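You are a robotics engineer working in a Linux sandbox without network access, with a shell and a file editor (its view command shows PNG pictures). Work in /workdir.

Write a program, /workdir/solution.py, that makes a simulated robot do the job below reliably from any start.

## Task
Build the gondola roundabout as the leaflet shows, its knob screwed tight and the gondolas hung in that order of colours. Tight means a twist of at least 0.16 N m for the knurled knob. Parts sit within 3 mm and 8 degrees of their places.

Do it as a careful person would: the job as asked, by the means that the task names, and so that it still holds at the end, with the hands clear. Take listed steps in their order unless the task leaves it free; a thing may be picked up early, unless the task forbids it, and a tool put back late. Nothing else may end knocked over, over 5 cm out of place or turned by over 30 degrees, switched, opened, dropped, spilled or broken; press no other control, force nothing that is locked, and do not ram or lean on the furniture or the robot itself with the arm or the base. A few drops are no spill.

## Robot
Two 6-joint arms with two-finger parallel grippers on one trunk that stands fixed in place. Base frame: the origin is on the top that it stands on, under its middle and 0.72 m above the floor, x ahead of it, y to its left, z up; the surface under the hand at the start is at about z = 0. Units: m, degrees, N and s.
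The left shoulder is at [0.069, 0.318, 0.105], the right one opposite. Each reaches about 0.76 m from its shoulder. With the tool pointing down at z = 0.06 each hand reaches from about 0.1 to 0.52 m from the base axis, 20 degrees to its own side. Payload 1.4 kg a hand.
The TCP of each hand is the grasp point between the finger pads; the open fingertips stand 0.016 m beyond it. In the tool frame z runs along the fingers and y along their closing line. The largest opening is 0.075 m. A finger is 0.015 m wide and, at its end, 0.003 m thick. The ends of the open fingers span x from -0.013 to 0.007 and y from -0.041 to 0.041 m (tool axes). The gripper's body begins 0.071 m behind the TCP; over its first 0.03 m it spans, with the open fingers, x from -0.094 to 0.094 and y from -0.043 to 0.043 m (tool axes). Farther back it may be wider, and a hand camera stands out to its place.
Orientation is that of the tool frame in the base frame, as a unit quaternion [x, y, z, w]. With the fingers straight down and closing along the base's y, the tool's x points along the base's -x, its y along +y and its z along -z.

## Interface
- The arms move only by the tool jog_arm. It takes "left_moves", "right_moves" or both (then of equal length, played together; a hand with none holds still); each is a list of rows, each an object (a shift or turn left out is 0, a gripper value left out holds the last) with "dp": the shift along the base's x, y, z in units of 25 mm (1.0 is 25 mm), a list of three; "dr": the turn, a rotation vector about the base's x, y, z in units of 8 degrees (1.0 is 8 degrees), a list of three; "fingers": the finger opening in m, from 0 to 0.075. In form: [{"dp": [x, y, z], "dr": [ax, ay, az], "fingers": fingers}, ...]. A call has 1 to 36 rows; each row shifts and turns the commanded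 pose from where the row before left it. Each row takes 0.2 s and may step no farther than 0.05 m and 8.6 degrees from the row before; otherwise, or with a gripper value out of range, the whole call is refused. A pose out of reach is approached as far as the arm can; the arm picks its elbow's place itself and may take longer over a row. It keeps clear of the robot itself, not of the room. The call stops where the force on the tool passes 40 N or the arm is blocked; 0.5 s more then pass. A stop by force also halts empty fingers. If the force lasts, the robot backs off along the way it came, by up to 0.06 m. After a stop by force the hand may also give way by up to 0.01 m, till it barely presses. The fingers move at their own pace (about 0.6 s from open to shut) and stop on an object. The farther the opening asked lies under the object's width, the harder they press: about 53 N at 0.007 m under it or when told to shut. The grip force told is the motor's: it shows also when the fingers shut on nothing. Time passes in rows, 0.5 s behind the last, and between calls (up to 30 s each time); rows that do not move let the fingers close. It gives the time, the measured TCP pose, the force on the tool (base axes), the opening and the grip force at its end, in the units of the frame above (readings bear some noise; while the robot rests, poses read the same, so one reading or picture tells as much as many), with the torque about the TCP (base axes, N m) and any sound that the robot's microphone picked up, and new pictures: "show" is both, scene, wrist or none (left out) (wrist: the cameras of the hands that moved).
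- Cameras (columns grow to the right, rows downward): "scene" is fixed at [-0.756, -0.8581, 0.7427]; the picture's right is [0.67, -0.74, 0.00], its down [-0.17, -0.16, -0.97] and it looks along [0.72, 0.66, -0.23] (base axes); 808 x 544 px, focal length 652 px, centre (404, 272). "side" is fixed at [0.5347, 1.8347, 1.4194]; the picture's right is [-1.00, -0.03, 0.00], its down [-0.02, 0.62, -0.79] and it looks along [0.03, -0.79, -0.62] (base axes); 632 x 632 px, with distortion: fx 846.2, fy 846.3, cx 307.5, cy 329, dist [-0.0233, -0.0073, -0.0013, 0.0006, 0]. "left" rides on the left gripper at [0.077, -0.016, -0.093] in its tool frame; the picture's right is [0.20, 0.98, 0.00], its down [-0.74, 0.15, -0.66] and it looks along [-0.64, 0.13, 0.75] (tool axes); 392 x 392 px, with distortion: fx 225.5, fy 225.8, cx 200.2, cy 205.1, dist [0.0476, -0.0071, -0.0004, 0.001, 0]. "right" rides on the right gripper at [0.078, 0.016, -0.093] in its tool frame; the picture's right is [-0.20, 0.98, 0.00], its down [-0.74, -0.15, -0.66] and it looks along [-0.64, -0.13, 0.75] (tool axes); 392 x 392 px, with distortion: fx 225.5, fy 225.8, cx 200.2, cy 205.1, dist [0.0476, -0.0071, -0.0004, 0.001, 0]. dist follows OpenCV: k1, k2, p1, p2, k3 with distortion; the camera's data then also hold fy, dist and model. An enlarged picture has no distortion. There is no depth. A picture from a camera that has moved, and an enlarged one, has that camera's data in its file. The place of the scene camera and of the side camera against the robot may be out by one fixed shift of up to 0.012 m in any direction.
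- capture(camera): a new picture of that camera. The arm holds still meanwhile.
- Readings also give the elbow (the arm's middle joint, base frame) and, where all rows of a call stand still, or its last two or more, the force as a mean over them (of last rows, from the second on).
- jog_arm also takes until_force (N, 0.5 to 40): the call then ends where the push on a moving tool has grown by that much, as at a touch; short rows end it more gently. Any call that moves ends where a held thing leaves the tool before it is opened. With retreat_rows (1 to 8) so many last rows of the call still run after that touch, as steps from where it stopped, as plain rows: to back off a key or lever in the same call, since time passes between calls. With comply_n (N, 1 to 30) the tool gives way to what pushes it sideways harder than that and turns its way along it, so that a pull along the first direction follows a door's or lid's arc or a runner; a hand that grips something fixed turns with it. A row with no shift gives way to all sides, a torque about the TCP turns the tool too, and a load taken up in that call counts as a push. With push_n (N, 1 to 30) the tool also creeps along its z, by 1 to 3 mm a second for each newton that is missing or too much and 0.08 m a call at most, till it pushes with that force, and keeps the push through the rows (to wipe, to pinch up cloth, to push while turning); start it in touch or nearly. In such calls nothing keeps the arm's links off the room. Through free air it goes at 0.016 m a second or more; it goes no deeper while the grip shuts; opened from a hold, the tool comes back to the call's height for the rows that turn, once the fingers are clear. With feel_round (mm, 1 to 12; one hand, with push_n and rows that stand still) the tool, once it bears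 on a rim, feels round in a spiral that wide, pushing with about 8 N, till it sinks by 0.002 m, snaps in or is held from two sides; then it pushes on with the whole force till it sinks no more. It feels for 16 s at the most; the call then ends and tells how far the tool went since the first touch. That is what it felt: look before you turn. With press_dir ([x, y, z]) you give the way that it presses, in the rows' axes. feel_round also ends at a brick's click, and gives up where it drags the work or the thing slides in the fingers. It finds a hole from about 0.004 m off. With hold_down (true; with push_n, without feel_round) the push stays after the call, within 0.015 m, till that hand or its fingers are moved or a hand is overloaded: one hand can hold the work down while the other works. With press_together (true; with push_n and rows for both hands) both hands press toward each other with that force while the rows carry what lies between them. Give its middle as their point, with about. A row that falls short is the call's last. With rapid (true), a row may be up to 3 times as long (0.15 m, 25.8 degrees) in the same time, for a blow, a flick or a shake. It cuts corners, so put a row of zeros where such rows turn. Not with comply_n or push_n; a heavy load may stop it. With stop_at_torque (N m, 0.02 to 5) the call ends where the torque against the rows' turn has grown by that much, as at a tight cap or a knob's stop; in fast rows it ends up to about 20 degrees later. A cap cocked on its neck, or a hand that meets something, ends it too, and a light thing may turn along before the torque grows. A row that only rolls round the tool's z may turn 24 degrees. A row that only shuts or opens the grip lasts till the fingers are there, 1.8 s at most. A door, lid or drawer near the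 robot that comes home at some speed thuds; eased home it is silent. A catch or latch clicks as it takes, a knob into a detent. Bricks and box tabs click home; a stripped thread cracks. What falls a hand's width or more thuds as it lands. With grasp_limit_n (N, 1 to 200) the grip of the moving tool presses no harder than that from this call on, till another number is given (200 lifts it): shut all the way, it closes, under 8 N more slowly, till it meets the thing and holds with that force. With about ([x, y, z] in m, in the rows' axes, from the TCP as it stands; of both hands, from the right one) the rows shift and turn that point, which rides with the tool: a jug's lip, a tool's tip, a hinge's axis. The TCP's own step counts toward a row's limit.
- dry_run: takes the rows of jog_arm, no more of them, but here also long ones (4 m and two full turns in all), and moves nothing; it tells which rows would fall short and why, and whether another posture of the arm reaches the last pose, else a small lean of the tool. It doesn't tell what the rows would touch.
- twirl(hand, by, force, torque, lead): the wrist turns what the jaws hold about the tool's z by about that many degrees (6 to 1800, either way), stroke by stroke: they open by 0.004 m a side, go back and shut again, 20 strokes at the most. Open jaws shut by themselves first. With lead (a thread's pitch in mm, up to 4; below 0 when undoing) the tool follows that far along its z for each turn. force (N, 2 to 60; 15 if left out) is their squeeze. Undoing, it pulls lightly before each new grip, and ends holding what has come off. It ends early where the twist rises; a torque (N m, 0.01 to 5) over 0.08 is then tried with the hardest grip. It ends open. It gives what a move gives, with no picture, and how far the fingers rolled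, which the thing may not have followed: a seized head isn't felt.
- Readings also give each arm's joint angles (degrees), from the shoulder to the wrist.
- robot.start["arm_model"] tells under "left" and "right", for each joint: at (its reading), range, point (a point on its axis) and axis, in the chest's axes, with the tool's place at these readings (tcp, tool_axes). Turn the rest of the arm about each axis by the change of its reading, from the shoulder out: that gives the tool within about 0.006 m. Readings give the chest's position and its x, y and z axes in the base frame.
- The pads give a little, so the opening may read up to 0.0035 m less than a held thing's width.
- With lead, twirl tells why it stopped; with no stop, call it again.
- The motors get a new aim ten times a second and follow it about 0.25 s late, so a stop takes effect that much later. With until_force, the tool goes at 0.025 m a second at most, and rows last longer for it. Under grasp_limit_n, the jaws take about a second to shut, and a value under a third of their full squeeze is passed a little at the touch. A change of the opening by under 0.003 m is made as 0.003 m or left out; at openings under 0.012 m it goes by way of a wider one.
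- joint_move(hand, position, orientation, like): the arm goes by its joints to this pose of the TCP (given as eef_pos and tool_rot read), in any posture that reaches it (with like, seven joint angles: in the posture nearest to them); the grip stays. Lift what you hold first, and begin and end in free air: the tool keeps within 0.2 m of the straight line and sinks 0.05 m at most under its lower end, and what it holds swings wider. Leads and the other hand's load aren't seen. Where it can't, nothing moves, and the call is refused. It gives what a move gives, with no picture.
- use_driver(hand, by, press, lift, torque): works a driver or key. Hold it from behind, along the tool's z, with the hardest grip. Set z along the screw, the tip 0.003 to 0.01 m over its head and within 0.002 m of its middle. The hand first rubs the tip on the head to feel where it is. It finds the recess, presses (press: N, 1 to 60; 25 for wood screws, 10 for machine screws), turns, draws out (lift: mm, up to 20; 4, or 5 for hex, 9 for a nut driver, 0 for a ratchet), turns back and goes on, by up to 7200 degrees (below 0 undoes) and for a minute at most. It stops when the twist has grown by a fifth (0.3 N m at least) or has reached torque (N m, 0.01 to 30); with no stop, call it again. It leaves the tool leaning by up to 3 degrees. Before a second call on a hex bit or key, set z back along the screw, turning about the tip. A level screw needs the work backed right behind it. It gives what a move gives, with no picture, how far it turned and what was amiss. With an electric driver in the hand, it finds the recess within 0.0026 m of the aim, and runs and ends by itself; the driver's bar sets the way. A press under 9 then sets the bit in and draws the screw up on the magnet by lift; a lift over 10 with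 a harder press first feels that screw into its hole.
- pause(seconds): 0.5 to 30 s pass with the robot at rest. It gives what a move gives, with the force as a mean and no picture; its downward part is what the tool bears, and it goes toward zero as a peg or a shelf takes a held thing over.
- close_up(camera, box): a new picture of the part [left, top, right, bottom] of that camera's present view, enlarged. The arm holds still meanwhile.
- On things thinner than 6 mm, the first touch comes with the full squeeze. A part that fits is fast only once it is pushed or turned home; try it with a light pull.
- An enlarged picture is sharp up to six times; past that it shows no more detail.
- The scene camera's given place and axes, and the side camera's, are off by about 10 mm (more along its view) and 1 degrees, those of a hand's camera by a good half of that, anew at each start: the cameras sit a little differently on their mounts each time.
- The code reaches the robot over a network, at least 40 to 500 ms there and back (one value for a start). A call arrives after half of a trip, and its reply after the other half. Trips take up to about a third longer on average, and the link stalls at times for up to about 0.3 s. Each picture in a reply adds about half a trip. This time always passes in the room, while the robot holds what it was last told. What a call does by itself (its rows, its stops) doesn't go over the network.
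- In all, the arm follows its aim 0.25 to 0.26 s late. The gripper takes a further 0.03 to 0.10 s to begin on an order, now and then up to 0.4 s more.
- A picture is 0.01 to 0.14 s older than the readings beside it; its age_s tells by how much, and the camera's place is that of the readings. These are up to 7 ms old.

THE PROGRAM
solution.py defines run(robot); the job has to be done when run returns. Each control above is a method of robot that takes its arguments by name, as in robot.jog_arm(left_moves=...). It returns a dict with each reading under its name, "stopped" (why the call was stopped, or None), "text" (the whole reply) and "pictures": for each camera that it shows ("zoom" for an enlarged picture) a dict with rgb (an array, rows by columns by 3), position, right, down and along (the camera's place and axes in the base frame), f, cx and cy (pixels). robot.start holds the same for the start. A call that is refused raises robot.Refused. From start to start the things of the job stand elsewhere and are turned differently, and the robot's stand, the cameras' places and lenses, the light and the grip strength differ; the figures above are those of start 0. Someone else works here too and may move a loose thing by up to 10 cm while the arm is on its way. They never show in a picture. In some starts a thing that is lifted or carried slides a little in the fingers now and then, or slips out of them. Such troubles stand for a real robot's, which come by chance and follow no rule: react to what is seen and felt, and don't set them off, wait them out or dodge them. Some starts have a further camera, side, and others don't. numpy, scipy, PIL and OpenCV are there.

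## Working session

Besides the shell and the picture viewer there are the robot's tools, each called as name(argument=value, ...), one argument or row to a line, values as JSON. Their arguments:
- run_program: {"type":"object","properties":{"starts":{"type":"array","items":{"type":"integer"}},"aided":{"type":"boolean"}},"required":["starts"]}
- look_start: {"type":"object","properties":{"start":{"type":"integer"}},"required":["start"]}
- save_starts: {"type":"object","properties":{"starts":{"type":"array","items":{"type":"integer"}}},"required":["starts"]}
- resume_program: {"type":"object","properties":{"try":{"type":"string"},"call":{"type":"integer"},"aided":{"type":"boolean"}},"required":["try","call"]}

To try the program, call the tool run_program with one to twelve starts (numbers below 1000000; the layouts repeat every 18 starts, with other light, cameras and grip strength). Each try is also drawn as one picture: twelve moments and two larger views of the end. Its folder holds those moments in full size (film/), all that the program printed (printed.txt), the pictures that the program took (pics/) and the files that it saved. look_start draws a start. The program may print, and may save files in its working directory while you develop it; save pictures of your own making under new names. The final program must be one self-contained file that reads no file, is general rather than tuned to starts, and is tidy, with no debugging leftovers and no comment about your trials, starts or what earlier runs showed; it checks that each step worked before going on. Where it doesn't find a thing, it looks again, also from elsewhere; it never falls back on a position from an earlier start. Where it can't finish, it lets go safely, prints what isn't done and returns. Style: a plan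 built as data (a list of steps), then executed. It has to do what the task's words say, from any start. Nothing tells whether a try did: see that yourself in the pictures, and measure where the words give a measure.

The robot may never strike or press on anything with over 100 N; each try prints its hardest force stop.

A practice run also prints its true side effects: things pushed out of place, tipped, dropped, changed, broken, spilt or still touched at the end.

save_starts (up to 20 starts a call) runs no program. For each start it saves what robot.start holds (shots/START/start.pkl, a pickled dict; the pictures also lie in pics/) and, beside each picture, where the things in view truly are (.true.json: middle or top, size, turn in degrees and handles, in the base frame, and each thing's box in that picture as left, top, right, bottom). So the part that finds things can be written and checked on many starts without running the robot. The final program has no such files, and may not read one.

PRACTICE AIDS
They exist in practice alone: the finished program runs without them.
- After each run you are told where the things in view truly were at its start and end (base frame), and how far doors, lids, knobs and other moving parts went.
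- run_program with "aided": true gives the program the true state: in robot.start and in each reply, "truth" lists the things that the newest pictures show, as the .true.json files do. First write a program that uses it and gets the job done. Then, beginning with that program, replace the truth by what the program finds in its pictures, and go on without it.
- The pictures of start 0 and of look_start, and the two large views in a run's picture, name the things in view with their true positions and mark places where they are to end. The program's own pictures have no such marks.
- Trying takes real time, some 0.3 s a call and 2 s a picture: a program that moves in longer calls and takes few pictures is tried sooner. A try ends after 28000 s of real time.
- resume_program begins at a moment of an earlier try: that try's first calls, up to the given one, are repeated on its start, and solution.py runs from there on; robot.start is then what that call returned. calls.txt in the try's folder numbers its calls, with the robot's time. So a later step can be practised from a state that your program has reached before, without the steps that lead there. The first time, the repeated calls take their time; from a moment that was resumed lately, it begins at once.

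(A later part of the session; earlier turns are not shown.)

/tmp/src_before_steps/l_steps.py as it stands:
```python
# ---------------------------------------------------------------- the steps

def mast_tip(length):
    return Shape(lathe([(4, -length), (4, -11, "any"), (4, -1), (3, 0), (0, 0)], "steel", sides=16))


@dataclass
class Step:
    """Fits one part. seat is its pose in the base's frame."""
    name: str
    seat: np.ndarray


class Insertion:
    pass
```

```bash
cd /workdir && cat src/k_handling.py && cat src/l_steps.py
```

```text
# ---------------------------------------------------------------- taking, carrying and leaving a part

FULL_GRIP = 200
WOBBLES = np.array([pose_of((0, 0, 0), tip) @ turn(2, spin) for spin in np.arange(-12, 13, 3)
                    for tip in [(0, 0, 0), *(3 * heading(np.arange(0, 360, 60)))]])


def wobbled(shape, pose):
    return upright(apply(pose, shape.middle), bearing(pose[:3, 0])) @ WOBBLES @ shift(-shape.middle)


def sight(arm, thing, pose=None):
    """Makes sure that a thing is about where it should be. Returns its pose as this arm sees it."""
    shape, others, pose = thing.kind.shape, arm.room.shapes([thing]), thing.pose if pose is None else pose
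    loose, middle = thing.kind.wobbles and thing.on, apply(pose, shape.middle)
    view, poses = arm.look(middle, shape.reach + 0.015), wobbled(shape, pose) if loose else [pose]
    scores, shifts = slide_across(view, shape, poses, 12 * MM, others)
    off, ray = shifts[scores.argmax()], unit(middle - view.pose[:3, 3])
    off -= ray * np.dot(off * ray, (1, 1, 5)) / np.dot(ray * ray, (1, 1, 5))    # rather aside than higher or lower
    spread = (MM, MM, 0.4 * MM) + ((2, 2, 4) if thing.on else (0.5, 0.5, 4))
    found = fit([view], shape, shift(off) @ poses[scores.argmax()], spread, others, tolerance=1.5 * MM, count=400)
    debug("sight", thing.name, found.score, found.edges, found.colour, found.shown, dmm(pose, found.pose))  # dev
    keep("sight " + thing.name, (view, pose, found.pose))  # dev
    if found.score < LIKELY:
        raise Trouble(f"the {thing.name} is not where it should be")
    return found.pose


def take(part, carry):
    arm, station = carry.arm, table_station(part.kind, part.pose)
    arm.set_fingers(carry.width + 2 * GAPE)
    arm.go(arm.kin.joints(shift(station.empty) @ part.pose @ carry.tool_in_part))
    part.pose, arm.refuge = sight(arm, part), arm.tool
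    tool = part.pose @ carry.tool_in_part
    arm.line(tool, 0.04)
    debug("down", dmm(tool, arm.tool))  # dev
    arm.settle(tool)
    arm.set_fingers(0.0, grasp_limit_n=FULL_GRIP)
    debug("gripped", arm.opening, carry.width, arm.reply[arm.side + "_gripper_force"], dmm(tool, arm.tool))  # dev
    if not 0.6 * carry.width < arm.opening < carry.width + 4 * MM:
        arm.set_fingers(carry.width + 2 * GAPE)
        raise Trouble(f"the fingers did not close on the {part.name}")
    in_tool = inverse(arm.tool) @ part.pose
    in_tool[1, 3] -= apply(in_tool @ carry.tool_in_part, PINCH)[1]    # the fingers centre it
    arm.load, arm.load_in_tool, part.pose = part, in_tool, None
    arm.refuge = shift(station.laden) @ arm.tool
    arm.back_out()


def deliver(arm, station):
    """Brings the held part to the start of its way into a station. Returns the station, turned as suits the arm."""
    spins = turn(2, np.arange(0, 360, arm.load.kind.shape.period or 5))
    tools = station.pose @ spins @ inverse(arm.load_in_tool)
    costs = strain(arm, tools, station.way, hand_balls(arm.kin, arm.opening + 2 * GAPE), [])
    if np.isinf(costs.min()):
        raise Trouble(f"the {arm.load.name} cannot be brought there as it is held")
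    arm.go(arm.kin.joints(shift(station.laden) @ tools[costs.argmin()]))
    arm.refuge = shift(station.laden) @ tools[costs.argmin()]
    return replace(station, pose=station.pose @ spins[costs.argmin()])


def let_go(arm, pose, refuge, on=None):
    """Leaves the held part, which comes to rest in this pose, and withdraws the tool to refuge."""
    arm.set_fingers(arm.opening + 2 * GAPE)
    arm.load.pose, arm.load.on = pose, on
    arm.load, arm.refuge = None, refuge
    arm.back_out()


def set_down(arm, station):
    tool = station.pose @ inverse(arm.load_in_tool)
    arm.line(raised(tool, -2 * MM), 0.03)
    debug("set down", dmm(tool, arm.tool), arm.reply[arm.side + "_contact_force"])  # dev
    let_go(arm, moved(station.pose, difference(tool, arm.tool)[0] * (1, 1, 0)), shift(station.empty) @ arm.tool)


def put_away(arm):
    """Sets down whatever the arm holds, on any free spot."""
    chooser = Chooser(arm.room, [arm], arm.load)
    for station in (relay for spot in chooser.free_spots(10) for relay in chooser.relays(spot)):
        with suppress(Trouble):
            if arm.load:
                set_down(arm, deliver(arm, station))
    if arm.load:
        raise Trouble(f"the {arm.load.name} could not be set down")


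def fetch(arms, part, goal):
    """Brings a part to the start of its way into the goal. Returns the arm that holds it, and the goal as turned."""
    for _ in range(5):
        carry = Chooser(arms[0].room, arms, part).first_carry(goal)
        take(part, carry)
        station = deliver(carry.arm, carry.to)
        if carry.to is goal:
            return carry.arm, station
        set_down(carry.arm, station)
    raise Trouble(f"the {part.name} could not be brought to its place")


@dataclass
class Landmark:
    """What a held part is lined up with."""
    shape: Shape
    pose: np.ndarray
    owner: Thing
    focus: tuple = (0, 0, 0.012)    # the middle and the radius of what the cameras are to show
    radius: float = 0.045


class Watch:
    """Both hands' cameras on a landmark, beside which one hand holds a part."""

    def __init__(self, arm, station, landmark):
        self.arm, self.part, self.mark = arm, arm.load, landmark
        self.attitude = inverse(landmark.pose) @ station.pose
        self.attitude[:3, 3], self.quality = 0, np.inf
        focus = apply(landmark.pose, landmark.focus)
        own = unit((focus - arm.kin.camera(arm.q)[:3, 3]) * (1, 1, 0))

        def dislike(rays):
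            return (4 * np.abs(norm(rays) - 0.2) + 2 * (unit(rays * (1, 1, 0)) @ own + 0.25) ** 2
                    + 3 * (unit(rays)[:, 2] + 0.2) ** 2 + arm.random.uniform(0, 0.2, len(rays)))

        postures = arm.kin.joints(shift(station.way) @ station.pose @ inverse(arm.load_in_tool))
        if not arm.other.face([focus], landmark.radius, dislike, ignore=[landmark.owner], avoid=postures):
            raise Trouble(f"the {arm.other.side} hand cannot see the place")

    def fit(self, views, afresh):
        """The fits of the part and of the landmark, and the pictures with their cameras shifted to suit them."""
        arm, mark, shape = self.arm, self.mark, self.part.kind.shape
        views, others = [copy.copy(view) for view in views], arm.room.shapes([mark.owner])
        pose, mark_pose, loose = arm.tool @ arm.load_in_tool, mark.pose, mark.owner.kind.wobbles
        if afresh:
            poses = wobbled(mark.shape, mark.pose) if loose else [mark.pose]
            scores, shifts = zip(*(slide_across(view, mark.shape, poses, 9 * MM, [(shape, pose), *others]) for view in views))
            best = np.sum(scores, 0).argmax()
            for view, off in zip(views, shifts):
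                view.pose = moved(view.pose, -off[best])
            slips = level_shifts(10 * MM, 0.6 * MM) @ arm.tool[:3, [0, 2, 1]].T
            swings = moved(arm.tool, -shifts[-1][best]) @ shift(PINCH) @ turn(1, np.arange(-20, 21, 4)) @ shift(-PINCH)
            mark_pose = poses[best]
            pose = best_slide(views, shape, swings @ arm.load_in_tool, slips, [(mark.shape, mark_pose), *others], blur=3)[1]
        spreads = [[4 * MM] * 3 + [6] * 3, [1e-6] * 3 + [2 if loose else 1e-3] * 3]
        return *fit_together(views, (shape, mark.shape), (pose, mark_pose), spreads, others, (1 + loose) * MM), views

    def measure(self, point=(0, 0, 0)):
        """Where a point of the held part is in the landmark's frame. Each arm's model is shifted to agree."""
        arm, mark = self.arm, self.mark
        views = [looker.look(apply(mark.pose, mark.focus), mark.radius) for looker in (arm.other, arm)]
        fits = [self.fit(views, afresh=False)]
        if fits[0][0].score * fits[0][1].score < 0.8 * self.quality:
            fits.append(self.fit(views, afresh=True))
        keep("measure " + self.part.name, (views, arm.tool, arm.load_in_tool, mark, max(fits, key=lambda some: some[0].score * some[1].score)))  # dev
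        found, beside, views = max(fits, key=lambda some: some[0].score * some[1].score)
        debug("measure", [(round(float(a.score), 2), round(float(b.score), 2)) for a, b, _ in fits], dmm(arm.tool @ arm.load_in_tool, found.pose), [((v.pose - v.kin.camera(v.q))[:3, 3] / MM).round(1).tolist() for v in views], difference(mark.pose, beside.pose)[1].round(1))  # dev
        if min(found.score, beside.score) < 0.75 * LIKELY:
            raise Trouble(f"the {self.part.name} and its place are not both to be seen")
        self.quality = found.score * beside.score
        for view in views:
            view.kin.stand = moved(view.kin.stand, (view.pose - view.kin.camera(view.q))[:3, 3])
        arm.room.move(mark.owner, beside.pose @ inverse(mark.pose) @ mark.owner.pose)
        arm.load_in_tool, mark.pose = inverse(arm.tool) @ found.pose, beside.pose
        return apply(inverse(mark.pose) @ found.pose, point)

    def tool_for(self, foot):
        """The tool's pose when the part stands straight with its foot here in the landmark's frame."""
        return self.mark.pose @ shift(foot) @ self.attitude @ inverse(self.arm.load_in_tool)

    def line_up(self, foot, allowed, point=np.zeros(3)):
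        """Brings the part's foot there, till a point of it is off by less than allowed along the landmark's axes."""
        arm = self.arm
        for _ in range(8):
            miss = self.measure(point) - foot - point
            goal = self.tool_for(foot)
            skew = norm(difference(arm.tool, goal)[1])
            debug("  miss", miss / MM, skew)  # dev
            if norm(miss / allowed) < 1 and skew < 3:
                return
            if norm(miss) > 3 * MM or skew > 2:
                arm.line(goal, 0.025)
            arm.settle(goal, apply(arm.load_in_tool, point), 1.6 * (self.mark.pose[:3, :3] / allowed).T)
        raise Trouble(f"the {self.part.name} could not be lined up")


def inspect(arms, part):
    """Makes sure, from one side after another if need be, that a fitted part sits in its place."""
    seat, eyes = inverse(part.on.pose) @ part.pose, []
    targets = np.r_[[part.middle], apply(part.on.pose, heading(np.arange(0, 360, 90)) * 0.07)]

    def dislike(rays):
        return (4 * np.abs(norm(rays) - 0.24) + 2 * (unit(rays)[:, 2] + 0.35) ** 2
                + sum(np.maximum(unit(rays) @ eye, 0) ** 4 for eye in eyes))

    for arm in arms * 2:
        with suppress(Trouble):
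            if arm.face(targets, 0.035, dislike, ignore=[part, arm.room.base]):
                eyes.append(unit(part.middle - arm.kin.camera(arm.q)[:3, 3]))
                expected = sight(arm, part.on) @ seat
                middle = shift(part.kind.shape.middle)
                by, rotvec = difference(expected @ middle, sight(arm, part, expected) @ middle)
                debug("inspect", part.name, norm(np.cross(by, eyes[-1])) / MM, norm(rotvec))  # dev
                if norm(np.cross(by, eyes[-1])) < 3 * MM and norm(rotvec) < 8:
                    return
    part.pose = part.on = None
    raise Trouble(f"the {part.name} is not in its place")


# ---------------------------------------------------------------- the kinds of step (their lengths in mm)

def free_stretch(arm, tools, part):
    """The postures for these tool poses, as far as the arm can follow them and still open its fingers."""
    q = arm.kin.joints(tools)
    able = (arm.kin.slack(q) > 1.5) & (np.abs(q[:, 4]) < 78)
    free = arm.clearance(np.nan_to_num(q), hand_balls(arm.kin, arm.opening + 2 * GAPE), [part]) > 1.5 * MM
    return q[np.cumprod(able & free, dtype=bool)]


@dataclass
class Step:
    name: str   # of the part

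    def do(self, room, arms):
        part = room.things[self.name]
        carrier, seat = self.place(room)
        if part.pose is not None and not part.on:
            arms = [self.fit(room, arms, part).other]
        part.on, part.pose = carrier, carrier.pose @ seat    # if it was not found, it may have slipped into its place
        inspect([arms[0], arms[0].other], part)


class Insertion(Step):
    """A part that goes straight down into its place."""

    def fit(self, room, arms, part):
        mark, seat = self.landmark(room), room.base.pose @ self.place(room)[1]
        depth = mark.pose[2, 3] - seat[2, 3]
        lowest = raised(seat, max(depth - 36 * MM, 0))
        above = UP * (min(depth, 36 * MM) + 18 * MM)
        arm, goal = fetch(arms, part, Station(lowest, above, above))
        for attempt in range(3):
            watch = Watch(arm, goal, mark)
            watch.line_up(UP * 4.5 * MM, np.array([0.8, 0.8, 3.5]) * MM)
            if self.enter(arm, watch):
                break
            arm.line(arm.refuge)
        else:
            raise Trouble(f"the {part.name} does not go in")
        foot = apply(inverse(mark.pose) @ arm.tool, arm.load_in_tool[:3, 3])[2]
        way = free_stretch(arm, watch.tool_for(np.outer(np.linspace(foot, -depth - 1.5 * MM, 60), UP)), part)
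        if len(way):
            arm.line(arm.kin.tool(way[-1]), 0.03)
        debug("low", dmm(seat, arm.tool @ arm.load_in_tool), *F(arm))  # dev
        self.secure(arm, seat)
        let_go(arm, seat, watch.tool_for(UP * 18 * MM), room.base)
        return arm

    @staticmethod
    def enter(arm, watch):
        """Lowers the part a little, and tells whether it has gone in."""
        foot = apply(inverse(watch.mark.pose) @ arm.tool, arm.load_in_tool[:3, 3])
        for beyond in (6 * MM, 9 * MM):
            arm.line(raised(arm.tool, -foot[2] - beyond), 0.015)
            foot = watch.measure()
            debug("entered", foot / MM, *F(arm))  # dev
            if foot[2] < -2.2 * MM:
                return norm(foot[:2]) < 4 * MM
        return False

    def secure(self, arm, seat):
        """What is left to do before the part is let go."""


@dataclass
class Plug(Insertion):
    socket: str

    def place(self, room):
        x, y, _ = SOCKETS[self.socket]
        return room.base, shift(np.array([x * SOCKET_OFFSET, y * SOCKET_OFFSET, PLATE_TOP - SOCKET_DEPTH]) * MM)

    def landmark(self, room):
        shape = Shape(lathe([(12.95, 0.2), (5.3, 0.2, "white"), (4.35, -0.8)], SOCKETS[self.socket][2]))
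        return Landmark(shape, raised(room.base.pose @ self.place(room)[1], SOCKET_DEPTH * MM), room.base)


@dataclass
class SlideOnMast(Insertion):
    height: float
    yaw: float = 0

    def place(self, room):
        return room.base, upright(UP * self.height * MM, self.yaw)

    def landmark(self, room):
        bare = np.clip(MAST_TOP - self.height, 12, 30)
        shape = Shape(lathe([(4, -bare), (4, -11, "any"), (4, -1), (3, 0), (0, 0)], "steel", sides=16))
        return Landmark(shape, raised(room.base.pose, MAST_TOP * MM), room.base)


def spin_of(arm, tool_in_part):
    return bearing((arm.tool @ inverse(tool_in_part))[:3, 0])


def screw(arm, knob, centre, tool_in_knob, degrees, **options):
    """Turns the tool clockwise round the knob, by as many of these degrees as it can. Tells whether nothing stopped it."""
    spins = spin_of(arm, tool_in_knob) - degrees * eased(int(abs(degrees) / 6) + 2)
    way = free_stretch(arm, upright(centre, spins) @ tool_in_knob, knob)
    return len(way) == 0 or arm.glide(way, **options)


@dataclass
class StartOnThread(SlideOnMast):

    def secure(self, arm, seat):
        screw(arm, arm.load, seat[:3, 3] - UP * 3 * MM, inverse(arm.load_in_tool), 50, stop_at_torque=0.25)


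@dataclass
class Tighten(Step):
    height: float
    twist: float

    def do(self, room, arms):
        knob, seat = room.things[self.name], raised(room.base.pose, self.height * MM)
        knob.on, knob.pose = room.base, seat if knob.pose is None else knob.pose
        chooser = Chooser(room, arms, knob)
        costs = chooser.final_costs(Station(knob.pose, UP * 0.025, UP * 0.025)) + 0.3 * np.abs(TILTS - 42)[:, None]
        number, *grasp = np.unravel_index(costs.argmin(), costs.shape)
        arm, tool_in_knob = arms[number], raised(chooser.tools[tuple(grasp)], 1.5 * MM)
        arm.set_fingers(2 * (knob.kind.radius * MM + GAPE))
        arm.go(arm.kin.joints(raised(knob.pose @ tool_in_knob, 0.025)))
        arm.refuge = arm.tool
        self.wind(arm, knob, tool_in_knob)
        arm.back_out()
        knob.pose = seat
        inspect([arm.other, arm], knob)

    def wind(self, arm, knob, tool_in_knob):
        """Screws the knob down stroke by stroke. The grip is such that the pads slip before the thread suffers."""
        gape, grip, idle = arm.opening, 32, [0.06]
        middle, centre = spin_of(arm, tool_in_knob), sight(arm, knob)[:3, 3]
        arm.line(upright(centre, middle) @ tool_in_knob, 0.04)
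        for _ in range(45):
            screw(arm, knob, centre, tool_in_knob, wrap(spin_of(arm, tool_in_knob) - middle) - 52)
            arm.regain_aim()
            centre = sight(arm, knob)[:3, 3]
            knob.pose = raised(knob.pose, centre[2] - knob.pose[2, 3])
            arm.settle(upright(centre, spin_of(arm, tool_in_knob)) @ tool_in_knob, gauge=np.eye(3) / (2 * MM))
            arm.set_fingers(0.0, grasp_limit_n=grip)
            try:
                free = screw(arm, knob, centre, tool_in_knob, 100, stop_at_torque=0.22)
                debug("stroke", free, (knob.pose[2, 3] - arm.room.base.pose[2, 3]) / MM, spin_of(arm, tool_in_knob) - middle, *F(arm))  # dev
                if free and arm.torque[2] < np.median(idle) + 0.12:
                    idle.append(arm.torque[2])
                    continue
                for _ in range(5):
                    screw(arm, knob, centre, tool_in_knob, 3.5, rest=3)
                    debug("wring", *F(arm), np.median(idle), arm.reply[arm.side + "_gripper_force"])  # dev
                    if arm.torque[2] - np.median(idle) > 1.6 * self.twist:
                        return
                grip = min(grip + 4, 44)
            finally:
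                arm.set_fingers(gape)
        raise Trouble(f"the {knob.name} does not get tight")


@dataclass
class Hang(Step):
    fork: int   # counted clockwise

    SEAT = np.array([76.3, 0, -52]) * MM
    ROD, HEAD, LIFT, OUT = UP * 49 * MM, UP * 60 * MM, UP * 8 * MM, np.array([MM, 0, 0])

    def place(self, room):
        return room.things["wheel"], turn(2, -60 * self.fork) @ shift(self.SEAT)

    def fit(self, room, arms, part):
        wheel, lifted = room.things["wheel"], self.SEAT + self.LIFT
        fork = wheel.pose @ turn(2, -60 * self.fork)
        mark = Landmark(wheel.kind.shape, fork, wheel, (0.075, 0, -0.005), 0.068)
        arm, goal = fetch(arms, part, Station(fork @ shift(self.SEAT), fork[:3, :3] @ (36 * self.OUT + self.LIFT), UP * 0.025))
        for attempt in range(3):
            watch = Watch(arm, goal, mark)
            watch.line_up(lifted + 22 * self.OUT, np.array([2.2, 0.8, 2]) * MM, self.ROD)
            arm.line(moved(arm.tool, mark.pose[:3, :3] @ (-10 * self.OUT)), 0.015)
            left = watch.measure(self.ROD) - self.ROD - lifted
            debug("entered", left / MM, *F(arm))  # dev
            if left[0] < 15.5 * MM and abs(left[1]) < 3 * MM:
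                break
            arm.line(arm.refuge)
        else:
            raise Trouble(f"the {part.name} does not go into its fork")
        arm.line(watch.tool_for(lifted), 0.015)
        watch.line_up(lifted - UP * MM, np.array([1, 1.5, 2.5]) * MM, self.HEAD)
        arm.line(moved(arm.tool, UP * MM - self.LIFT), 0.015)
        debug("low", (watch.measure(self.HEAD) - self.HEAD - self.SEAT) / MM, *F(arm))  # dev
        let_go(arm, mark.pose @ shift(self.SEAT), shift(goal.empty) @ arm.tool, wheel)
        return arm


# ---------------------------------------------------------------- the job

PLAN = [
    Plug("blue flag", socket="near right"),
    Plug("red flag", socket="near left"),
    Plug("fir 1", socket="far right"),
    Plug("fir 2", socket="far left"),
    SlideOnMast("house", height=21),
    SlideOnMast("roof", height=51),
    SlideOnMast("long sleeve", height=73),
    SlideOnMast("short sleeve", height=109),
    SlideOnMast("ring", height=133),
    SlideOnMast("wheel", height=142, yaw=-90),
    StartOnThread("knob", height=174.5),
    Tighten("knob", height=166, twist=0.16),
    Hang("blue gondola", fork=0),
    Hang("yellow gondola", fork=1),
    Hang("red gondola", fork=2),
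    Hang("purple gondola", fork=3),
    Hang("orange gondola", fork=4),
    Hang("green gondola", fork=5),
]
ATTEMPTS = 5


class Builder:

    def __init__(self, robot):
        self.room = Room(dict.fromkeys(step.name for step in PLAN))
        self.arms = [Arm(robot, self.room, side) for side in ("left", "right")]
        self.arms[0].other, self.arms[1].other = self.arms[::-1]
        self.surveyor = Surveyor(self.room, self.arms)

    def clear_hands(self):
        """Withdraws both hands, sets down what they hold, and sends them home."""
        for arm in self.arms:
            with suppress(Trouble):
                arm.back_out()
            arm.kin.set_calibration(arm.kin.calibration)
        for arm in self.arms:
            if arm.load:
                put_away(arm)
        for arm in self.arms:
            arm.go(arm.home)
            arm.set_fingers(0.0)

    def carry_out(self, step):
        for attempt in range(ATTEMPTS):
            try:
                debug("=====", step, attempt)  # dev
                keep("step", self)  # dev
                if attempt:
                    self.clear_hands()
                    self.surveyor.take_stock()
                for arm in self.arms:
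                    arm.kin.set_calibration(arm.kin.calibration)
                step.do(self.room, self.arms)
                return
            except Trouble as trouble:
                debug("TROUBLE", trouble)  # dev
                print(f"{step}: {trouble}")
        raise Trouble(f"{step} failed {ATTEMPTS} times")


def run(robot):
    robot = _begin(robot)  # dev
    builder, to_do = Builder(robot), list(PLAN)
    try:
        builder.surveyor.survey()
        while to_do:
            builder.carry_out(to_do[0])
            print(f"Done: {to_do.pop(0)}")
    except (Trouble, robot.Refused) as trouble:
        print(f"Giving up: {trouble}", *(f"Not done: {step}" for step in to_do), sep="\n")
    with suppress(Trouble):
        builder.clear_hands()
    keep("end", builder)  # dev
```

```bash
cd /workdir && cat src/b_views.py && cat dev/harness.py dev/sub.py dev/t22.py dev/build.py
```

```text
# ---------------------------------------------------------------- the robot's body (lengths in mm)

WIDE = 75 * MM
PINCH = np.array([0, 0, 10 * MM])    # the point between the pads that goes on a part's axis
# Cross-sections of a finger in the tool frame: z, x of its back edge, x of its front edge, thickness.
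FINGER = np.array([(16, -5.5, 6, 2.9), (-12.5, -27.8, 7.7, 6.7), (-32, -43.5, 8.5, 14),
                   (-45, -66, 8.5, 21), (-53, -94, 8.5, 26), (-70, -94, 8.5, 27)])
GRIPPER_PLATE = np.array(list(itertools.product((-94, 8), (-46, 46), (-87, -62))))


def finger_rings(side, opening):
    """The corners of the cross-sections of the finger on one side (1 or -1)."""
    rings = [[(front, 0, z), (front, side * thick, z), (back, side * thick, z), (back, 0, z)][::side]
             for z, back, front, thick in FINGER]
    return np.array(rings) * MM + (0, side * opening / 2, 0)


def gripper_blocks(opening):
    """The corners of convex blocks that make up the fingers and their plate."""
    fingers = [finger_rings(side, opening) for side in (-1, 1)]
    return [GRIPPER_PLATE * MM] + [np.r_[a, b] for rings in fingers for a, b in zip(rings, rings[1:])]


def balls(start, end, radius, count):
    """A row of balls, each as x, y, z, radius."""
    return np.c_[np.linspace(start, end, count), np.full(count, radius)] * MM


def finger_balls():
    rows = []
    for z in (14.5, 10.5, 6, 1, -5, -12, -20, -30, -42, -58):
        back, front, thick = (np.interp(-z, -FINGER[:, 0], column) for column in FINGER[:, 1:].T)
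        r = thick / 2
        rows.append(balls((back + r, r, z), (front - r, r, z), r, 3 if z > 10 else 5))
    return np.concatenate(rows)


FINGER_BALLS = finger_balls()
UPPER_ARM_BALLS = balls((0, 0, 30), (0, 0, 264), 50, 6)
FOREARM_BALLS = balls((50, 0, 60), (245, 0, 60), 42, 6)
HAND_BALLS = np.concatenate([balls((-81, y, -75), (-5, y, -75), 16, 4) for y in (-34, -11, 11, 34)]
                            + [balls((-44, 0, -105), (-44, 0, -135), 34, 2)])
WRIST_BALLS = balls((74, 0, 0), (74, 0, 60), 42, 2)
LEFT_CAMERA_BALLS = np.r_[balls((-10, -4, -122), (65, -15, -114), 11, 6), balls((86, -18, -104), (86, -18, -104), 24, 1)]


def placed(pose, some_balls):
    centres = apply(pose, some_balls[..., :3])
    return np.concatenate([centres, np.broadcast_to(some_balls[..., 3:], centres.shape[:-1] + (1,))], -1)


def link_balls(kin, q):
    frames = [kin.stand @ frame for frame in kin.frames(q + kin.offsets)]
    return np.concatenate([placed(frames[1], UPPER_ARM_BALLS), placed(frames[2], FOREARM_BALLS),
                           placed(frames[3], WRIST_BALLS)], -2)


def hand_balls(kin, opening):
    """The hand in the tool frame: camera, body and fingers."""
    finger = FINGER_BALLS + (0, opening / 2, 0, 0)
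    return np.r_[LEFT_CAMERA_BALLS * (1, kin.sign, 1, 1), HAND_BALLS, finger, finger * (1, -1, 1, 1)]


# ---------------------------------------------------------------- pictures

class View:
    """A picture with its camera. Hand cameras are placed by the calibrated kinematics."""

    def __init__(self, picture, kin=None, opening=0.0):
        self.rgb = np.ascontiguousarray(picture["rgb"], np.uint8)
        self.size = np.array(self.rgb.shape[1::-1])
        self.focal = np.array([picture["f"], picture.get("fy", picture["f"])])
        self.centre = np.array([picture["cx"], picture["cy"]]) - 0.5
        self.dist = np.array(picture["dist"], float) if "dist" in picture else None
        self.kin, self.opening = kin, opening
        self.pose = camera_pose(picture)
        self.clear = np.ones(self.rgb.shape[:2], np.uint8)
        if kin:
            self.q = kin.flange_joints(self.pose @ inverse(kin.told_mount))
            self.place()

    def place(self):
        self.pose = self.kin.camera(self.q)
        self.tool = self.pose @ inverse(self.kin.camera_in_tool)

    def hide(self, blocks, margin):
        """Marks what these convex blocks cover, and margin pixels round it, as not to be used."""
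        covered = np.zeros_like(self.clear)
        for corners in blocks:
            if self.depth(corners).min() > 0.01:
                outline = np.clip(self.project(corners), -20000, 20000).round().astype(np.int32)
                cv2.fillConvexPoly(covered, cv2.convexHull(outline), 1)
        self.clear[cv2.distanceTransform(1 - covered, cv2.DIST_L2, 3) <= margin] = 0

    def hide_balls(self, some_balls):
        for ball in some_balls[self.depth(some_balls[:, :3]) > 0.03]:
            across = np.cross(unit(ball[:3] - self.pose[:3, 3]), heading(np.arange(0, 360, 30)) @ self.pose[:3, :3].T)
            outline = np.clip(self.project(ball[:3] + unit(across) * (ball[3] + 3 * MM)), -20000, 20000)
            cv2.fillConvexPoly(self.clear, cv2.convexHull(outline.round().astype(np.int32)), 0)

    def hide_own_gripper(self, margin):
        """margin is in metres at the fingertips."""
        self.clear[:] = 1
        self.hide([apply(self.tool, block) for block in gripper_blocks(self.opening)],
                  margin / 0.12 * self.focal[0])

    def depth(self, points):
        return (np.asarray(points, float) - self.pose[:3, 3]) @ self.pose[:3, 2]

    def project(self, points):
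        local = (np.asarray(points, float) - self.pose[:3, 3]) @ self.pose[:3, :3]
        flat = local[..., :2] / np.maximum(local[..., 2:], 1e-4)
        if self.dist is not None:
            k1, k2, p1, p2 = self.dist[:4]
            near = np.clip(flat, -1.2, 1.2)
            x, y = near[..., 0], near[..., 1]
            r2 = x * x + y * y
            flat = flat * (1 + k1 * r2 + k2 * r2 * r2)[..., None] + np.stack(
                [2 * p1 * x * y + p2 * (r2 + 2 * x * x), p1 * (r2 + 2 * y * y) + 2 * p2 * x * y], -1)
        return flat * self.focal + self.centre

    def local_rays(self, pixels):
        flat = (np.reshape(pixels, (-1, 2)).astype(float) - self.centre) / self.focal
        if self.dist is not None:
            flat = cv2.undistortPoints(flat[:, None], np.eye(3), self.dist)[:, 0]
        return unit(np.c_[flat, np.ones(len(flat))])

    def on_level(self, pixels, height):
        """Where the rays of these pixels meet a level plane."""
        rays = self.local_rays(pixels) @ self.pose[:3, :3].T
        return self.pose[:3, 3] + rays * ((height - self.pose[2, 3]) / np.minimum(rays[:, 2:], -1e-3))

    def shows(self, pixels, border=1):
        inside = ((pixels >= border) & (pixels <= self.size - 1 - border)).all(-1)
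        index = np.clip(pixels, 0, self.size - 1).round().astype(int)
        return inside & (self.clear[index[..., 1], index[..., 0]] > 0)

    def scale(self, point):
        """Pixels per metre at a point."""
        return self.focal[0] / max(self.depth(point), 0.02)


def sample(image, pixels):
    """Interpolated values of an image at an array of pixel positions."""
    flat = np.reshape(pixels, (-1, 2)).astype(np.float32)
    width = 1024
    grid = np.resize(flat, (-(-len(flat) // width), width, 2))
    values = cv2.remap(image, grid, None, cv2.INTER_LINEAR, borderMode=cv2.BORDER_REPLICATE)
    return values.reshape(grid.shape[0] * width, -1)[:len(flat)].reshape(pixels.shape[:-1] + image.shape[2:])


# ---- development harness (never in the final program)
import pickle as _pickle, sys as _sys, time as _time, os as _os, traceback as _tb, io as _io
cv2.setNumThreads(0)
np.set_printoptions(precision=3,suppress=True,linewidth=220)
class _Pk(_pickle.Pickler):
    def persistent_id(s,o):
        if isinstance(o,type) and globals().get(o.__name__) is o and o.__module__==Kind.__module__: return ('c',o.__name__)
        if isinstance(o,Kind): return ('k',[n for n,k in KINDS.items() if k is o][0])
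        if isinstance(o,_Rec): return ('r',0)
class _Un(_pickle.Unpickler):
    def persistent_load(s,p): return {'c':lambda:globals()[p[1]],'k':lambda:KINDS[p[1]],'r':lambda:_G.get('robot')}[p[0]]()
_G={}
def _vstate(v):
    d=dict(v.__dict__);d['cache']={};d['clear']=np.packbits(d['clear']);return d
def _vset(v,d):
    v.__dict__.update(d);v.clear=np.unpackbits(v.clear)[:v.size.prod()].reshape(v.size[::-1]).copy()
View.__getstate__=_vstate;View.__setstate__=_vset
def save(name,obj):
    with open(name+'.pkl','wb') as f: _Pk(f).dump(obj)
def load(path):
    with open(path,'rb') as f: o=_Un(f).load()
    if hasattr(o,'room'): o.room.kins=[a.kin for a in o.arms]
    return o
def debug(*a):
    r=_G.get('robot')
    print(*([f'[{r.n} t{r.t:.0f} c{_time.process_time():.0f}]'] if r else []),*[round(float(x),3) if isinstance(x,(float,np.floating)) else x for x in a],file=_G.get('log',_sys.stdout),flush=True)
def keep(tag,obj):
    if 'robot' in _G: save(f'k{_G["robot"].n:04d}_{tag}'.replace(' ','_'),obj)
class _Rec:
    def __init__(s,robot): s.r=robot;s.start=robot.start;s.Refused=robot.Refused;s.n=0;s.t=0;s.truth={};s.firs=[];s.last=robot.start
    def __getattr__(s,name):
        def call(**k):
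            r=getattr(s.r,name)(**k);s.n+=1;s.t=r.get('time_s',s.t)
            _pickle.dump((s.n,name,k,{a:b for a,b in r.items() if a not in ('pictures','text')},_G.pop('aims',None)),_G['calls']);_G['calls'].flush()
            for t in r.get('truth') or []:
                key=t['name'];old=s.truth.get(key);c=np.array(t['centre'])
                if key=='toy fir':
                    if not any(norm(c-o)<.004 for o in s.firs): s.firs.append(c);old=dict(centre=[0,0,0]) if len(s.firs)>2 else None
                    else: old=None
                if old and norm(c-old['centre'])>.004 and min(norm(c-np.array(s.last[h+'_eef_pos'])) for h in ('left','right'))>.07: debug('TRUTH moved',key,old['centre'],t['centre'],t.get('yaw'),t.get('tilt'))
                s.truth[key]=t
            if 'left_eef_pos' in r: s.last=r
            for a,b in r.items():
                if b and not a.startswith(('left_','right_','chest','text','time','pict','truth','head')): debug('NOTE',a,b)
            return r
        return call
def _begin(robot):
    _G['robot']=_Rec(robot);_G['log']=open('log.txt','w');_G['calls']=open('calls.pkl','wb')
    _G['layout']=int(np.argmin(norm(np.array(KEYS)-np.r_[robot.start['left_eef_pos'],robot.start['right_eef_pos']])))
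    return _G['robot']
def resume(robot,path):
    robot=_begin(robot);S=load(path)
    for a in S.arms: a.read(robot.start)
    return S
def resume_found(robot):
    robot=_begin(robot);S=load(f'/workdir/dev/found{_G["lay"]}.pkl');S.room.unseen=[];S.views=[]
    for a in S.arms: a.robot=robot;a.read(robot.start);a.lead=np.zeros(6);a.stickiness=np.zeros((6,2))
    return S
def dmm(a,b):
    by,rot=difference(a,b);return '%s mm %s deg'%(np.round(by/MM,2).tolist(),np.round(rot,2).tolist())
def resume_state(robot,path):
    robot=_begin(robot);H=load(path)
    for a in H.arms: a.robot=robot;a.read(robot.start)
    return H
class Handler: pass
def F(arm): return arm.reply.get(arm.side+'_mean force',arm.reply[arm.side+'_contact_force']),arm.reply[arm.side+'_torque']
def sub(f,a,b):
    import glob
    f=glob.glob(f'/workdir/src/{f}_*.py')[0] if len(f)==1 else f
    s=open(f).read();assert s.count(a)==1,(f,s.count(a),a);open(f,'w').write(s.replace(a,b))
def between(f,a,b,new):
    import glob
    f=glob.glob(f'/workdir/src/{f}_*.py')[0] if len(f)==1 else f
    s=open(f).read();assert s.count(a)==1,(f,s.count(a),a);i=s.index(a);j=s.index(b,i+1) if b else len(s);open(f,'w').write(s[:i]+new+s[j:])
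from lib import *
import io
from lib import _G
def goals(room):
    G={}
    for step in PLAN:
        if isinstance(step,Tighten): continue
        carrier,seat=step.place(room)
        if isinstance(step,Hang):
            fork=G['wheel'][0]@turn(2,-60*step.fork);P=fork@shift(step.SEAT);G[step.name]=(P,Station(P,fork[:3,:3]@(36*step.OUT+step.LIFT),UP*.025))
        else:
            mark=step.landmark(room);P=room.base.pose@seat;depth=mark.pose[2,3]-P[2,3];above=UP*(min(depth,.036)+.018);G[step.name]=(P,Station(raised(P,max(depth-.036,0)),above,above))
    return G
def found(s):
    S=load(f'/workdir/dev/found{s}.pkl');room=S.room;room.unseen=[]
    if room.things['fir 2'].pose is None:
        t=[t for t in truth(s) if t['tilt']==102][0];P=turn(2,{5:2,11:5}[s])@turn(1,102);room.things['fir 2'].pose=shift(np.array(t['centre'])+{5:(.013,.003,0),11:(0,0,0)}[s]-apply(P,UP*.0345))@P
    return S
def upto(s,name):
    S=found(s);G=goals(S.room)
    for n,(P,g) in G.items():
        if n==name: return S,S.room.things[n],g
        S.room.things[n].pose=P
def ranges(c):
    return ['%s g%d %s'%('LR'[a],g,' '.join('%d:%.0f'%(t,v) for t,v in zip(TILTS,c[a,g].min(-1)) if np.isfinite(v))) for a in range(2) for g in range(c.shape[1]) if np.isfinite(c[a,g]).any()]
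if __name__=='__main__':
  for s in map(int,sys.argv[1:]):
    S=found(s);room=S.room;t0=time.time();out=[]
    for n,(final,goal) in goals(room).items():
        part=room.things[n];o=[];worst=0
        for i in range(4):
            _G['log']=io.StringIO()
            try:c=Chooser(room,S.arms,part).first_carry(goal)
            except Trouble: o.append('NONE');worst=99;break
            w=_G['log'].getvalue().split(' grip ')[1].split();o.append('%s%s%s:%.0f(%.0f)'%(c.arm.side[0],'' if w[0]=='0' else 'g'+w[0]+'/',w[2],float(w[4]),float(w[5])));worst=max(worst,float(w[4]))
            if c.to is goal:break
            part.pose=c.to.pose
        part.pose=final
        if worst>7: out.append(n+' '+' '.join(o))
    print(s,'%.0fs'%(time.time()-t0),' | '.join(out),flush=True)
import glob,sys,re,dis,builtins,types
src=''.join(open(f).read() for f in sorted(glob.glob('/workdir/src/*.py')))
if sys.argv[1:]==['final']:
    out=''.join(l for l in src.splitlines(True) if not l.rstrip().endswith('# dev')).rstrip()+'\n'
else:
    out="import os\nos.environ['OPENBLAS_NUM_THREADS']='1'\n"+src+''.join(open('/workdir/dev/'+f+'.py').read()+'\n' for f in ['keys','harness']+sys.argv[1:])
code=compile(out,'solution.py','exec');G={'__name__':'__main__'};exec(code,G)
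def walk(c):
    for i in dis.get_instructions(c):
        if i.opname=='LOAD_GLOBAL' and i.argval not in G and not hasattr(builtins,i.argval): print('UNDEFINED',i.argval,'in',c.co_name)
    for k in c.co_consts:
        if isinstance(k,types.CodeType): walk(k)
walk(code)
open('/workdir/solution.py','w').write(out);print(len(out.splitlines()),'lines')
```

```bash
cd /workdir && cat src/e_fitting.py | sed -n 95,243p; grep -n "^def \|^[A-Z_]* =" src/f_finding.py; sed -n '/^def locate_leaflet/,/^def /p' src/f_finding.py; sed -n '/^def slide_across/,/^def /p' src/f_finding.py
```

```text
    skin, colours = shape.skin(eye_in(pose, view), 30)
    edges = edge_maps(view, blur)
    groups = ((points, pixels, [edges[k] for k in direction_bins(normals)], weights),
              (skin, view.project(apply(pose, skin)), [colour_map(view, c) for c in colours], np.ones(len(skin))))
    scores = []
    for points, pixels, images, weights in groups:
        total = np.zeros((2 * span + 1,) * 2, np.float32)
        for k in np.flatnonzero(~hidden(view, apply(pose, points), others)):
            low = pixels[k].round().astype(int) - span
            (u0, v0), (u1, v1) = np.maximum(low, 0), np.minimum(low + len(total), view.size)
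            if u0 < u1 and v0 < v1:
                total[v0 - low[1]:v1 - low[1], u0 - low[0]:u1 - low[0]] += (
                    np.float32(weights[k]) * images[k][v0:v1, u0:u1])
        scores.append(NEUTRAL + total / (100 * max(weights.sum(), 1e-6)))
    return sample(scores[0] * (0.25 + 0.75 * scores[1]), offsets + span)


@dataclass
class Edges:
    """Edges found in one picture: for outline points, a pixel and the normal of the edge there."""
    view: View
    points: np.ndarray
    pixels: np.ndarray
    normals: np.ndarray
    strength: np.ndarray
    weights: np.ndarray
    noise: np.ndarray
    trust: np.ndarray = None

    def misses(self, pose):
        """In units of the expected noise."""
        return ((self.view.project(apply(pose, self.points)) - self.pixels) * self.normals).sum(1) / self.noise

    def weigh(self, pose):
        """Trusts each edge by how well it agrees with this pose."""
        self.trust = 0.5 * np.sqrt(self.weights * self.strength) / (1 + (self.misses(pose) / 1.5) ** 2)
        return self

    def equations(self, pose, centre):
        """Weighted misses, and their slopes with a shift of the shape and a turn about centre."""
        misses = self.misses(pose)
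        slopes = np.transpose([self.misses(shift(step) @ pose) - misses for step in np.eye(3) * 1e-5]) / 1e-5
        levers = apply(pose, self.points) - centre
        return np.c_[slopes, np.radians(np.cross(levers, slopes))] * self.trust[:, None], misses * self.trust


def find_edges(view, shape, pose, tolerance, others=(), count=300):
    """Takes for each outline point the likeliest edge across it, within about tolerance (m)."""
    marks = edge_marks(view, shape, pose, count)
    seen = unhidden(view, apply(pose, marks[0]), others)
    points, pixels, normals, weights, play = (values[seen] for values in marks)
    if not len(points):
        return Edges(view, points, pixels, normals, weights, weights, play)
    noise = np.clip(np.hypot(tolerance, play) * view.focal[0] / view.depth(apply(pose, points)), 0.6, 16)
    steps = np.arange(-int(2.5 * noise.max()) - 2, int(2.5 * noise.max()) + 3)
    lines = pixels[:, None] + steps[:, None] * normals[:, None]
    dx, dy = (sample(g, lines) for g in gradients(view))
    nx, ny = normals[:, 0, None, None], normals[:, 1, None, None]
    across = norm(dx * nx + dy * ny)
    strength = edge_strength(across, norm(dy * nx - dx * ny)) * view.shows(lines)
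    before, here, after = across[:, :-2], across[:, 1:-1], across[:, 2:]
    strength = strength[:, 1:-1] * (here > before) * (here >= after)
    best = (strength * here ** 0.3 * np.exp(-0.5 * (steps[1:-1] / (1.5 * noise[:, None])) ** 2)).argmax(1)
    pick = np.arange(len(best)), best
    curve = np.minimum(before[pick] - 2 * here[pick] + after[pick], -1e-6)
    offset = steps[1:-1][best] + np.clip(0.5 * (before[pick] - after[pick]) / curve, -0.5, 0.5)
    return Edges(view, points, pixels + offset[:, None] * normals, normals, strength[pick], weights, noise)


@dataclass
class Fit:
    pose: np.ndarray
    edges: float       # share of the visible outline that was found
    colour: float      # share of the visible surface that has its colour
    shown: float       # how many whole outlines the pictures show between them
    found: list

    @property
    def score(self):
        return self.edges * (0.25 + 0.75 * self.colour) * min(1.0, self.shown / 0.3)


def spin_lock(shape, pose):
    """A stiffness that keeps a round shape from spinning about its own axis while it is fitted."""
    axis = np.r_[0, 0, 0, pose[:3, 2]]
    return np.outer(axis, axis) * (0.0 if shape.period else 1e4)


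def fit(views, shape, pose, spread, others=(), prior=None, tolerance=1.2 * MM, count=300, rounds=5):
    """Refines a pose on the edges in these pictures.

    spread tells how far it may be from the prior: along x, y, z (m) and about them (degrees).
    """
    prior = pose if prior is None else prior
    stiffness, middle = 1 / np.array(spread, float) ** 2, shift(shape.middle)
    for width in np.geomspace(tolerance, 0.15 * MM, rounds):
        found = [find_edges(view, shape, pose, width, others, count) for view in views]
        for _ in range(2):
            matrix = np.diag(stiffness) + spin_lock(shape, pose)
            pull = stiffness * np.concatenate(difference(prior @ middle, pose @ middle))
            for edges in found:
                slopes, misses = edges.weigh(pose).equations(pose, apply(pose, shape.middle))
                matrix, pull = matrix + slopes.T @ slopes, pull + slopes.T @ misses
            step = -np.linalg.solve(matrix, pull)
            pose = moved(pose @ middle, step[:3], step[3:]) @ inverse(middle)
    return rate(shape, pose, found, others, count)


def rate(shape, pose, found, others, count):
    hits = sum((e.weights * e.strength * (np.abs(e.misses(pose)) < 2)).sum() for e in found)
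    likeness = []
    for view in (edges.view for edges in found):
        skin, colours = shape.skin(eye_in(pose, view), 40)
        seen = unhidden(view, apply(pose, skin), others)
        pixels = view.project(apply(pose, skin[seen])).round().astype(int)
        likeness += [NEUTRAL + colour_map(view, c)[v, u] / 100 for c, (u, v) in zip(colours[seen], pixels)]
    return Fit(pose, hits / max(sum(e.weights.sum() for e in found), 1.0),
               float(np.mean(likeness)) if likeness else 0.0, sum(len(e.points) for e in found) / count, found)


def fit_together(views, shapes, poses, spreads, others, tolerance):
    """Fits several shapes at once, while each camera may shift across its view. Returns a Fit for each."""
    poses, counts = list(poses), [260 if shape.reach < 0.06 else 800 for shape in shapes]
    stiffness = 1 / np.r_[np.ravel(spreads), [MM] * 2 * len(views)] ** 2
    change, first = np.zeros(len(stiffness)), 6 * len(shapes)

    def rest(number):
        return [pair for k, pair in enumerate(zip(shapes, poses)) if k != number] + others

    for width in np.geomspace(tolerance, 0.15 * MM, 6):
        found = [[find_edges(view, shape, poses[k], width, rest(k), counts[k]) for view in views]
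                 for k, shape in enumerate(shapes)]
        for _ in range(2):
            matrix, pull = np.diag(stiffness), stiffness * change
            for (k, shape), (v, view) in itertools.product(enumerate(shapes), enumerate(views)):
                own, misses = found[k][v].weigh(poses[k]).equations(poses[k], apply(poses[k], shape.middle))
                slopes = np.c_[own, -own[:, :3] @ view.pose[:3, :2]]
                used = np.r_[6 * k + np.arange(6), first + 2 * v + np.arange(2)]
                matrix[np.ix_(used, used)] += slopes.T @ slopes
                pull[used] += slopes.T @ misses
            step = -np.linalg.solve(matrix, pull)
            change += step
            poses = [moved(pose @ shift(shape.middle), *own) @ shift(-shape.middle)
                     for shape, pose, own in zip(shapes, poses, step[:first].reshape(-1, 2, 3))]
            for view, across in zip(views, step[first:].reshape(-1, 2)):
                view.pose = moved(view.pose, view.pose[:3, :2] @ across)
    return [rate(shape, poses[k], found[k], rest(k), counts[k]) for k, shape in enumerate(shapes)]


3:VIEW_SPREAD = np.array([0.7 * MM] * 3 + [0.15] * 3)
4:RESTING = np.array([0.02, 0.02, 0.2 * MM, 0.1, 0.1, 10.0])
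7:def camera_slopes(view):
17:def calibrate(kins, sightings, rounds):
55:CELL = 5 * MM
56:TABLE_GRID = np.stack(np.meshgrid(np.arange(-0.2, 0.75, CELL), np.arange(-0.7, 0.95, CELL), 0.0,
60:def colour_at(views, colour, points):
74:def blobs(heat, radius, count):
84:def level_shifts(radius, step):
90:def best_slide(views, shape, poses, shifts, others=(), blur=0):
97:def slide_across(view, shape, poses, reach, others=()):
105:def best_views(views, centre, radius, count):
113:def fit_alone(view, shape, poses, others=()):
130:def locate_base(views):
151:def sight_base(views, base):
158:def locate_fingers(kin, views):
181:def locate_tray(views, base):
188:def locate_leaflet(views, tray, others):
200:STANDING = (0.02, 0.02, 1.5 * MM, 1, 1, 20)
201:LYING = (0.02, 0.02, 3 * MM, 8, 8, 20)
202:LIKELY = 0.27    # the least score of a fit that is believed
205:def resting_poses(kind, place, levels, manner):
219:def guesses(room, kind, views, cells):
250:def locate_part(room, kind, views, cells):
def locate_leaflet(views, tray, others):
    """Finds the leaflet, which stands somewhere along the tray's far side."""
    shape = KINDS["leaflet"].shape
    poses = tray.pose @ shift(np.array([(TRAY_X[1] + 46, y, -TRAY_TOP) for y in range(-330, 330, 20)]) * MM)
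    pose = best_slide(views, shape, poses, level_shifts(12 * MM, 2 * MM), others, blur=1)[1]
    found = fit(views, shape, pose, (4 * MM, 0.01, 0.5 * MM, 0.05, 0.05, 1), others, tolerance=3 * MM, count=400)
    debug("leaflet", found.edges, found.colour, dmm(tray.pose, found.pose), dmm(pose, found.pose))  # dev
    if found.edges < 0.4:
        raise Trouble("the leaflet was not found")
    return found.pose


STANDING = (0.02, 0.02, 1.5 * MM, 1, 1, 20)
LYING = (0.02, 0.02, 3 * MM, 8, 8, 20)
LIKELY = 0.27    # the least score of a fit that is believed


def resting_poses(kind, place, levels, manner):
def slide_across(view, shape, poses, reach, others=()):
    """For each pose, the best match with a picture when it is shifted across the line of sight, and that shift."""
    shifts = level_shifts(reach, reach / 16) @ view.pose[:3, :3].T
    blur = int(np.clip(0.8 * MM * view.scale(apply(poses[0], shape.middle)), 1, 4))
    scores = np.array([slide(view, shape, pose, shifts, others, blur) for pose in poses]) * (1 - 0.15 * norm(shifts) / reach)
    return scores.max(1), shifts[scores.argmax(1)]


def best_views(views, centre, radius, count):
```

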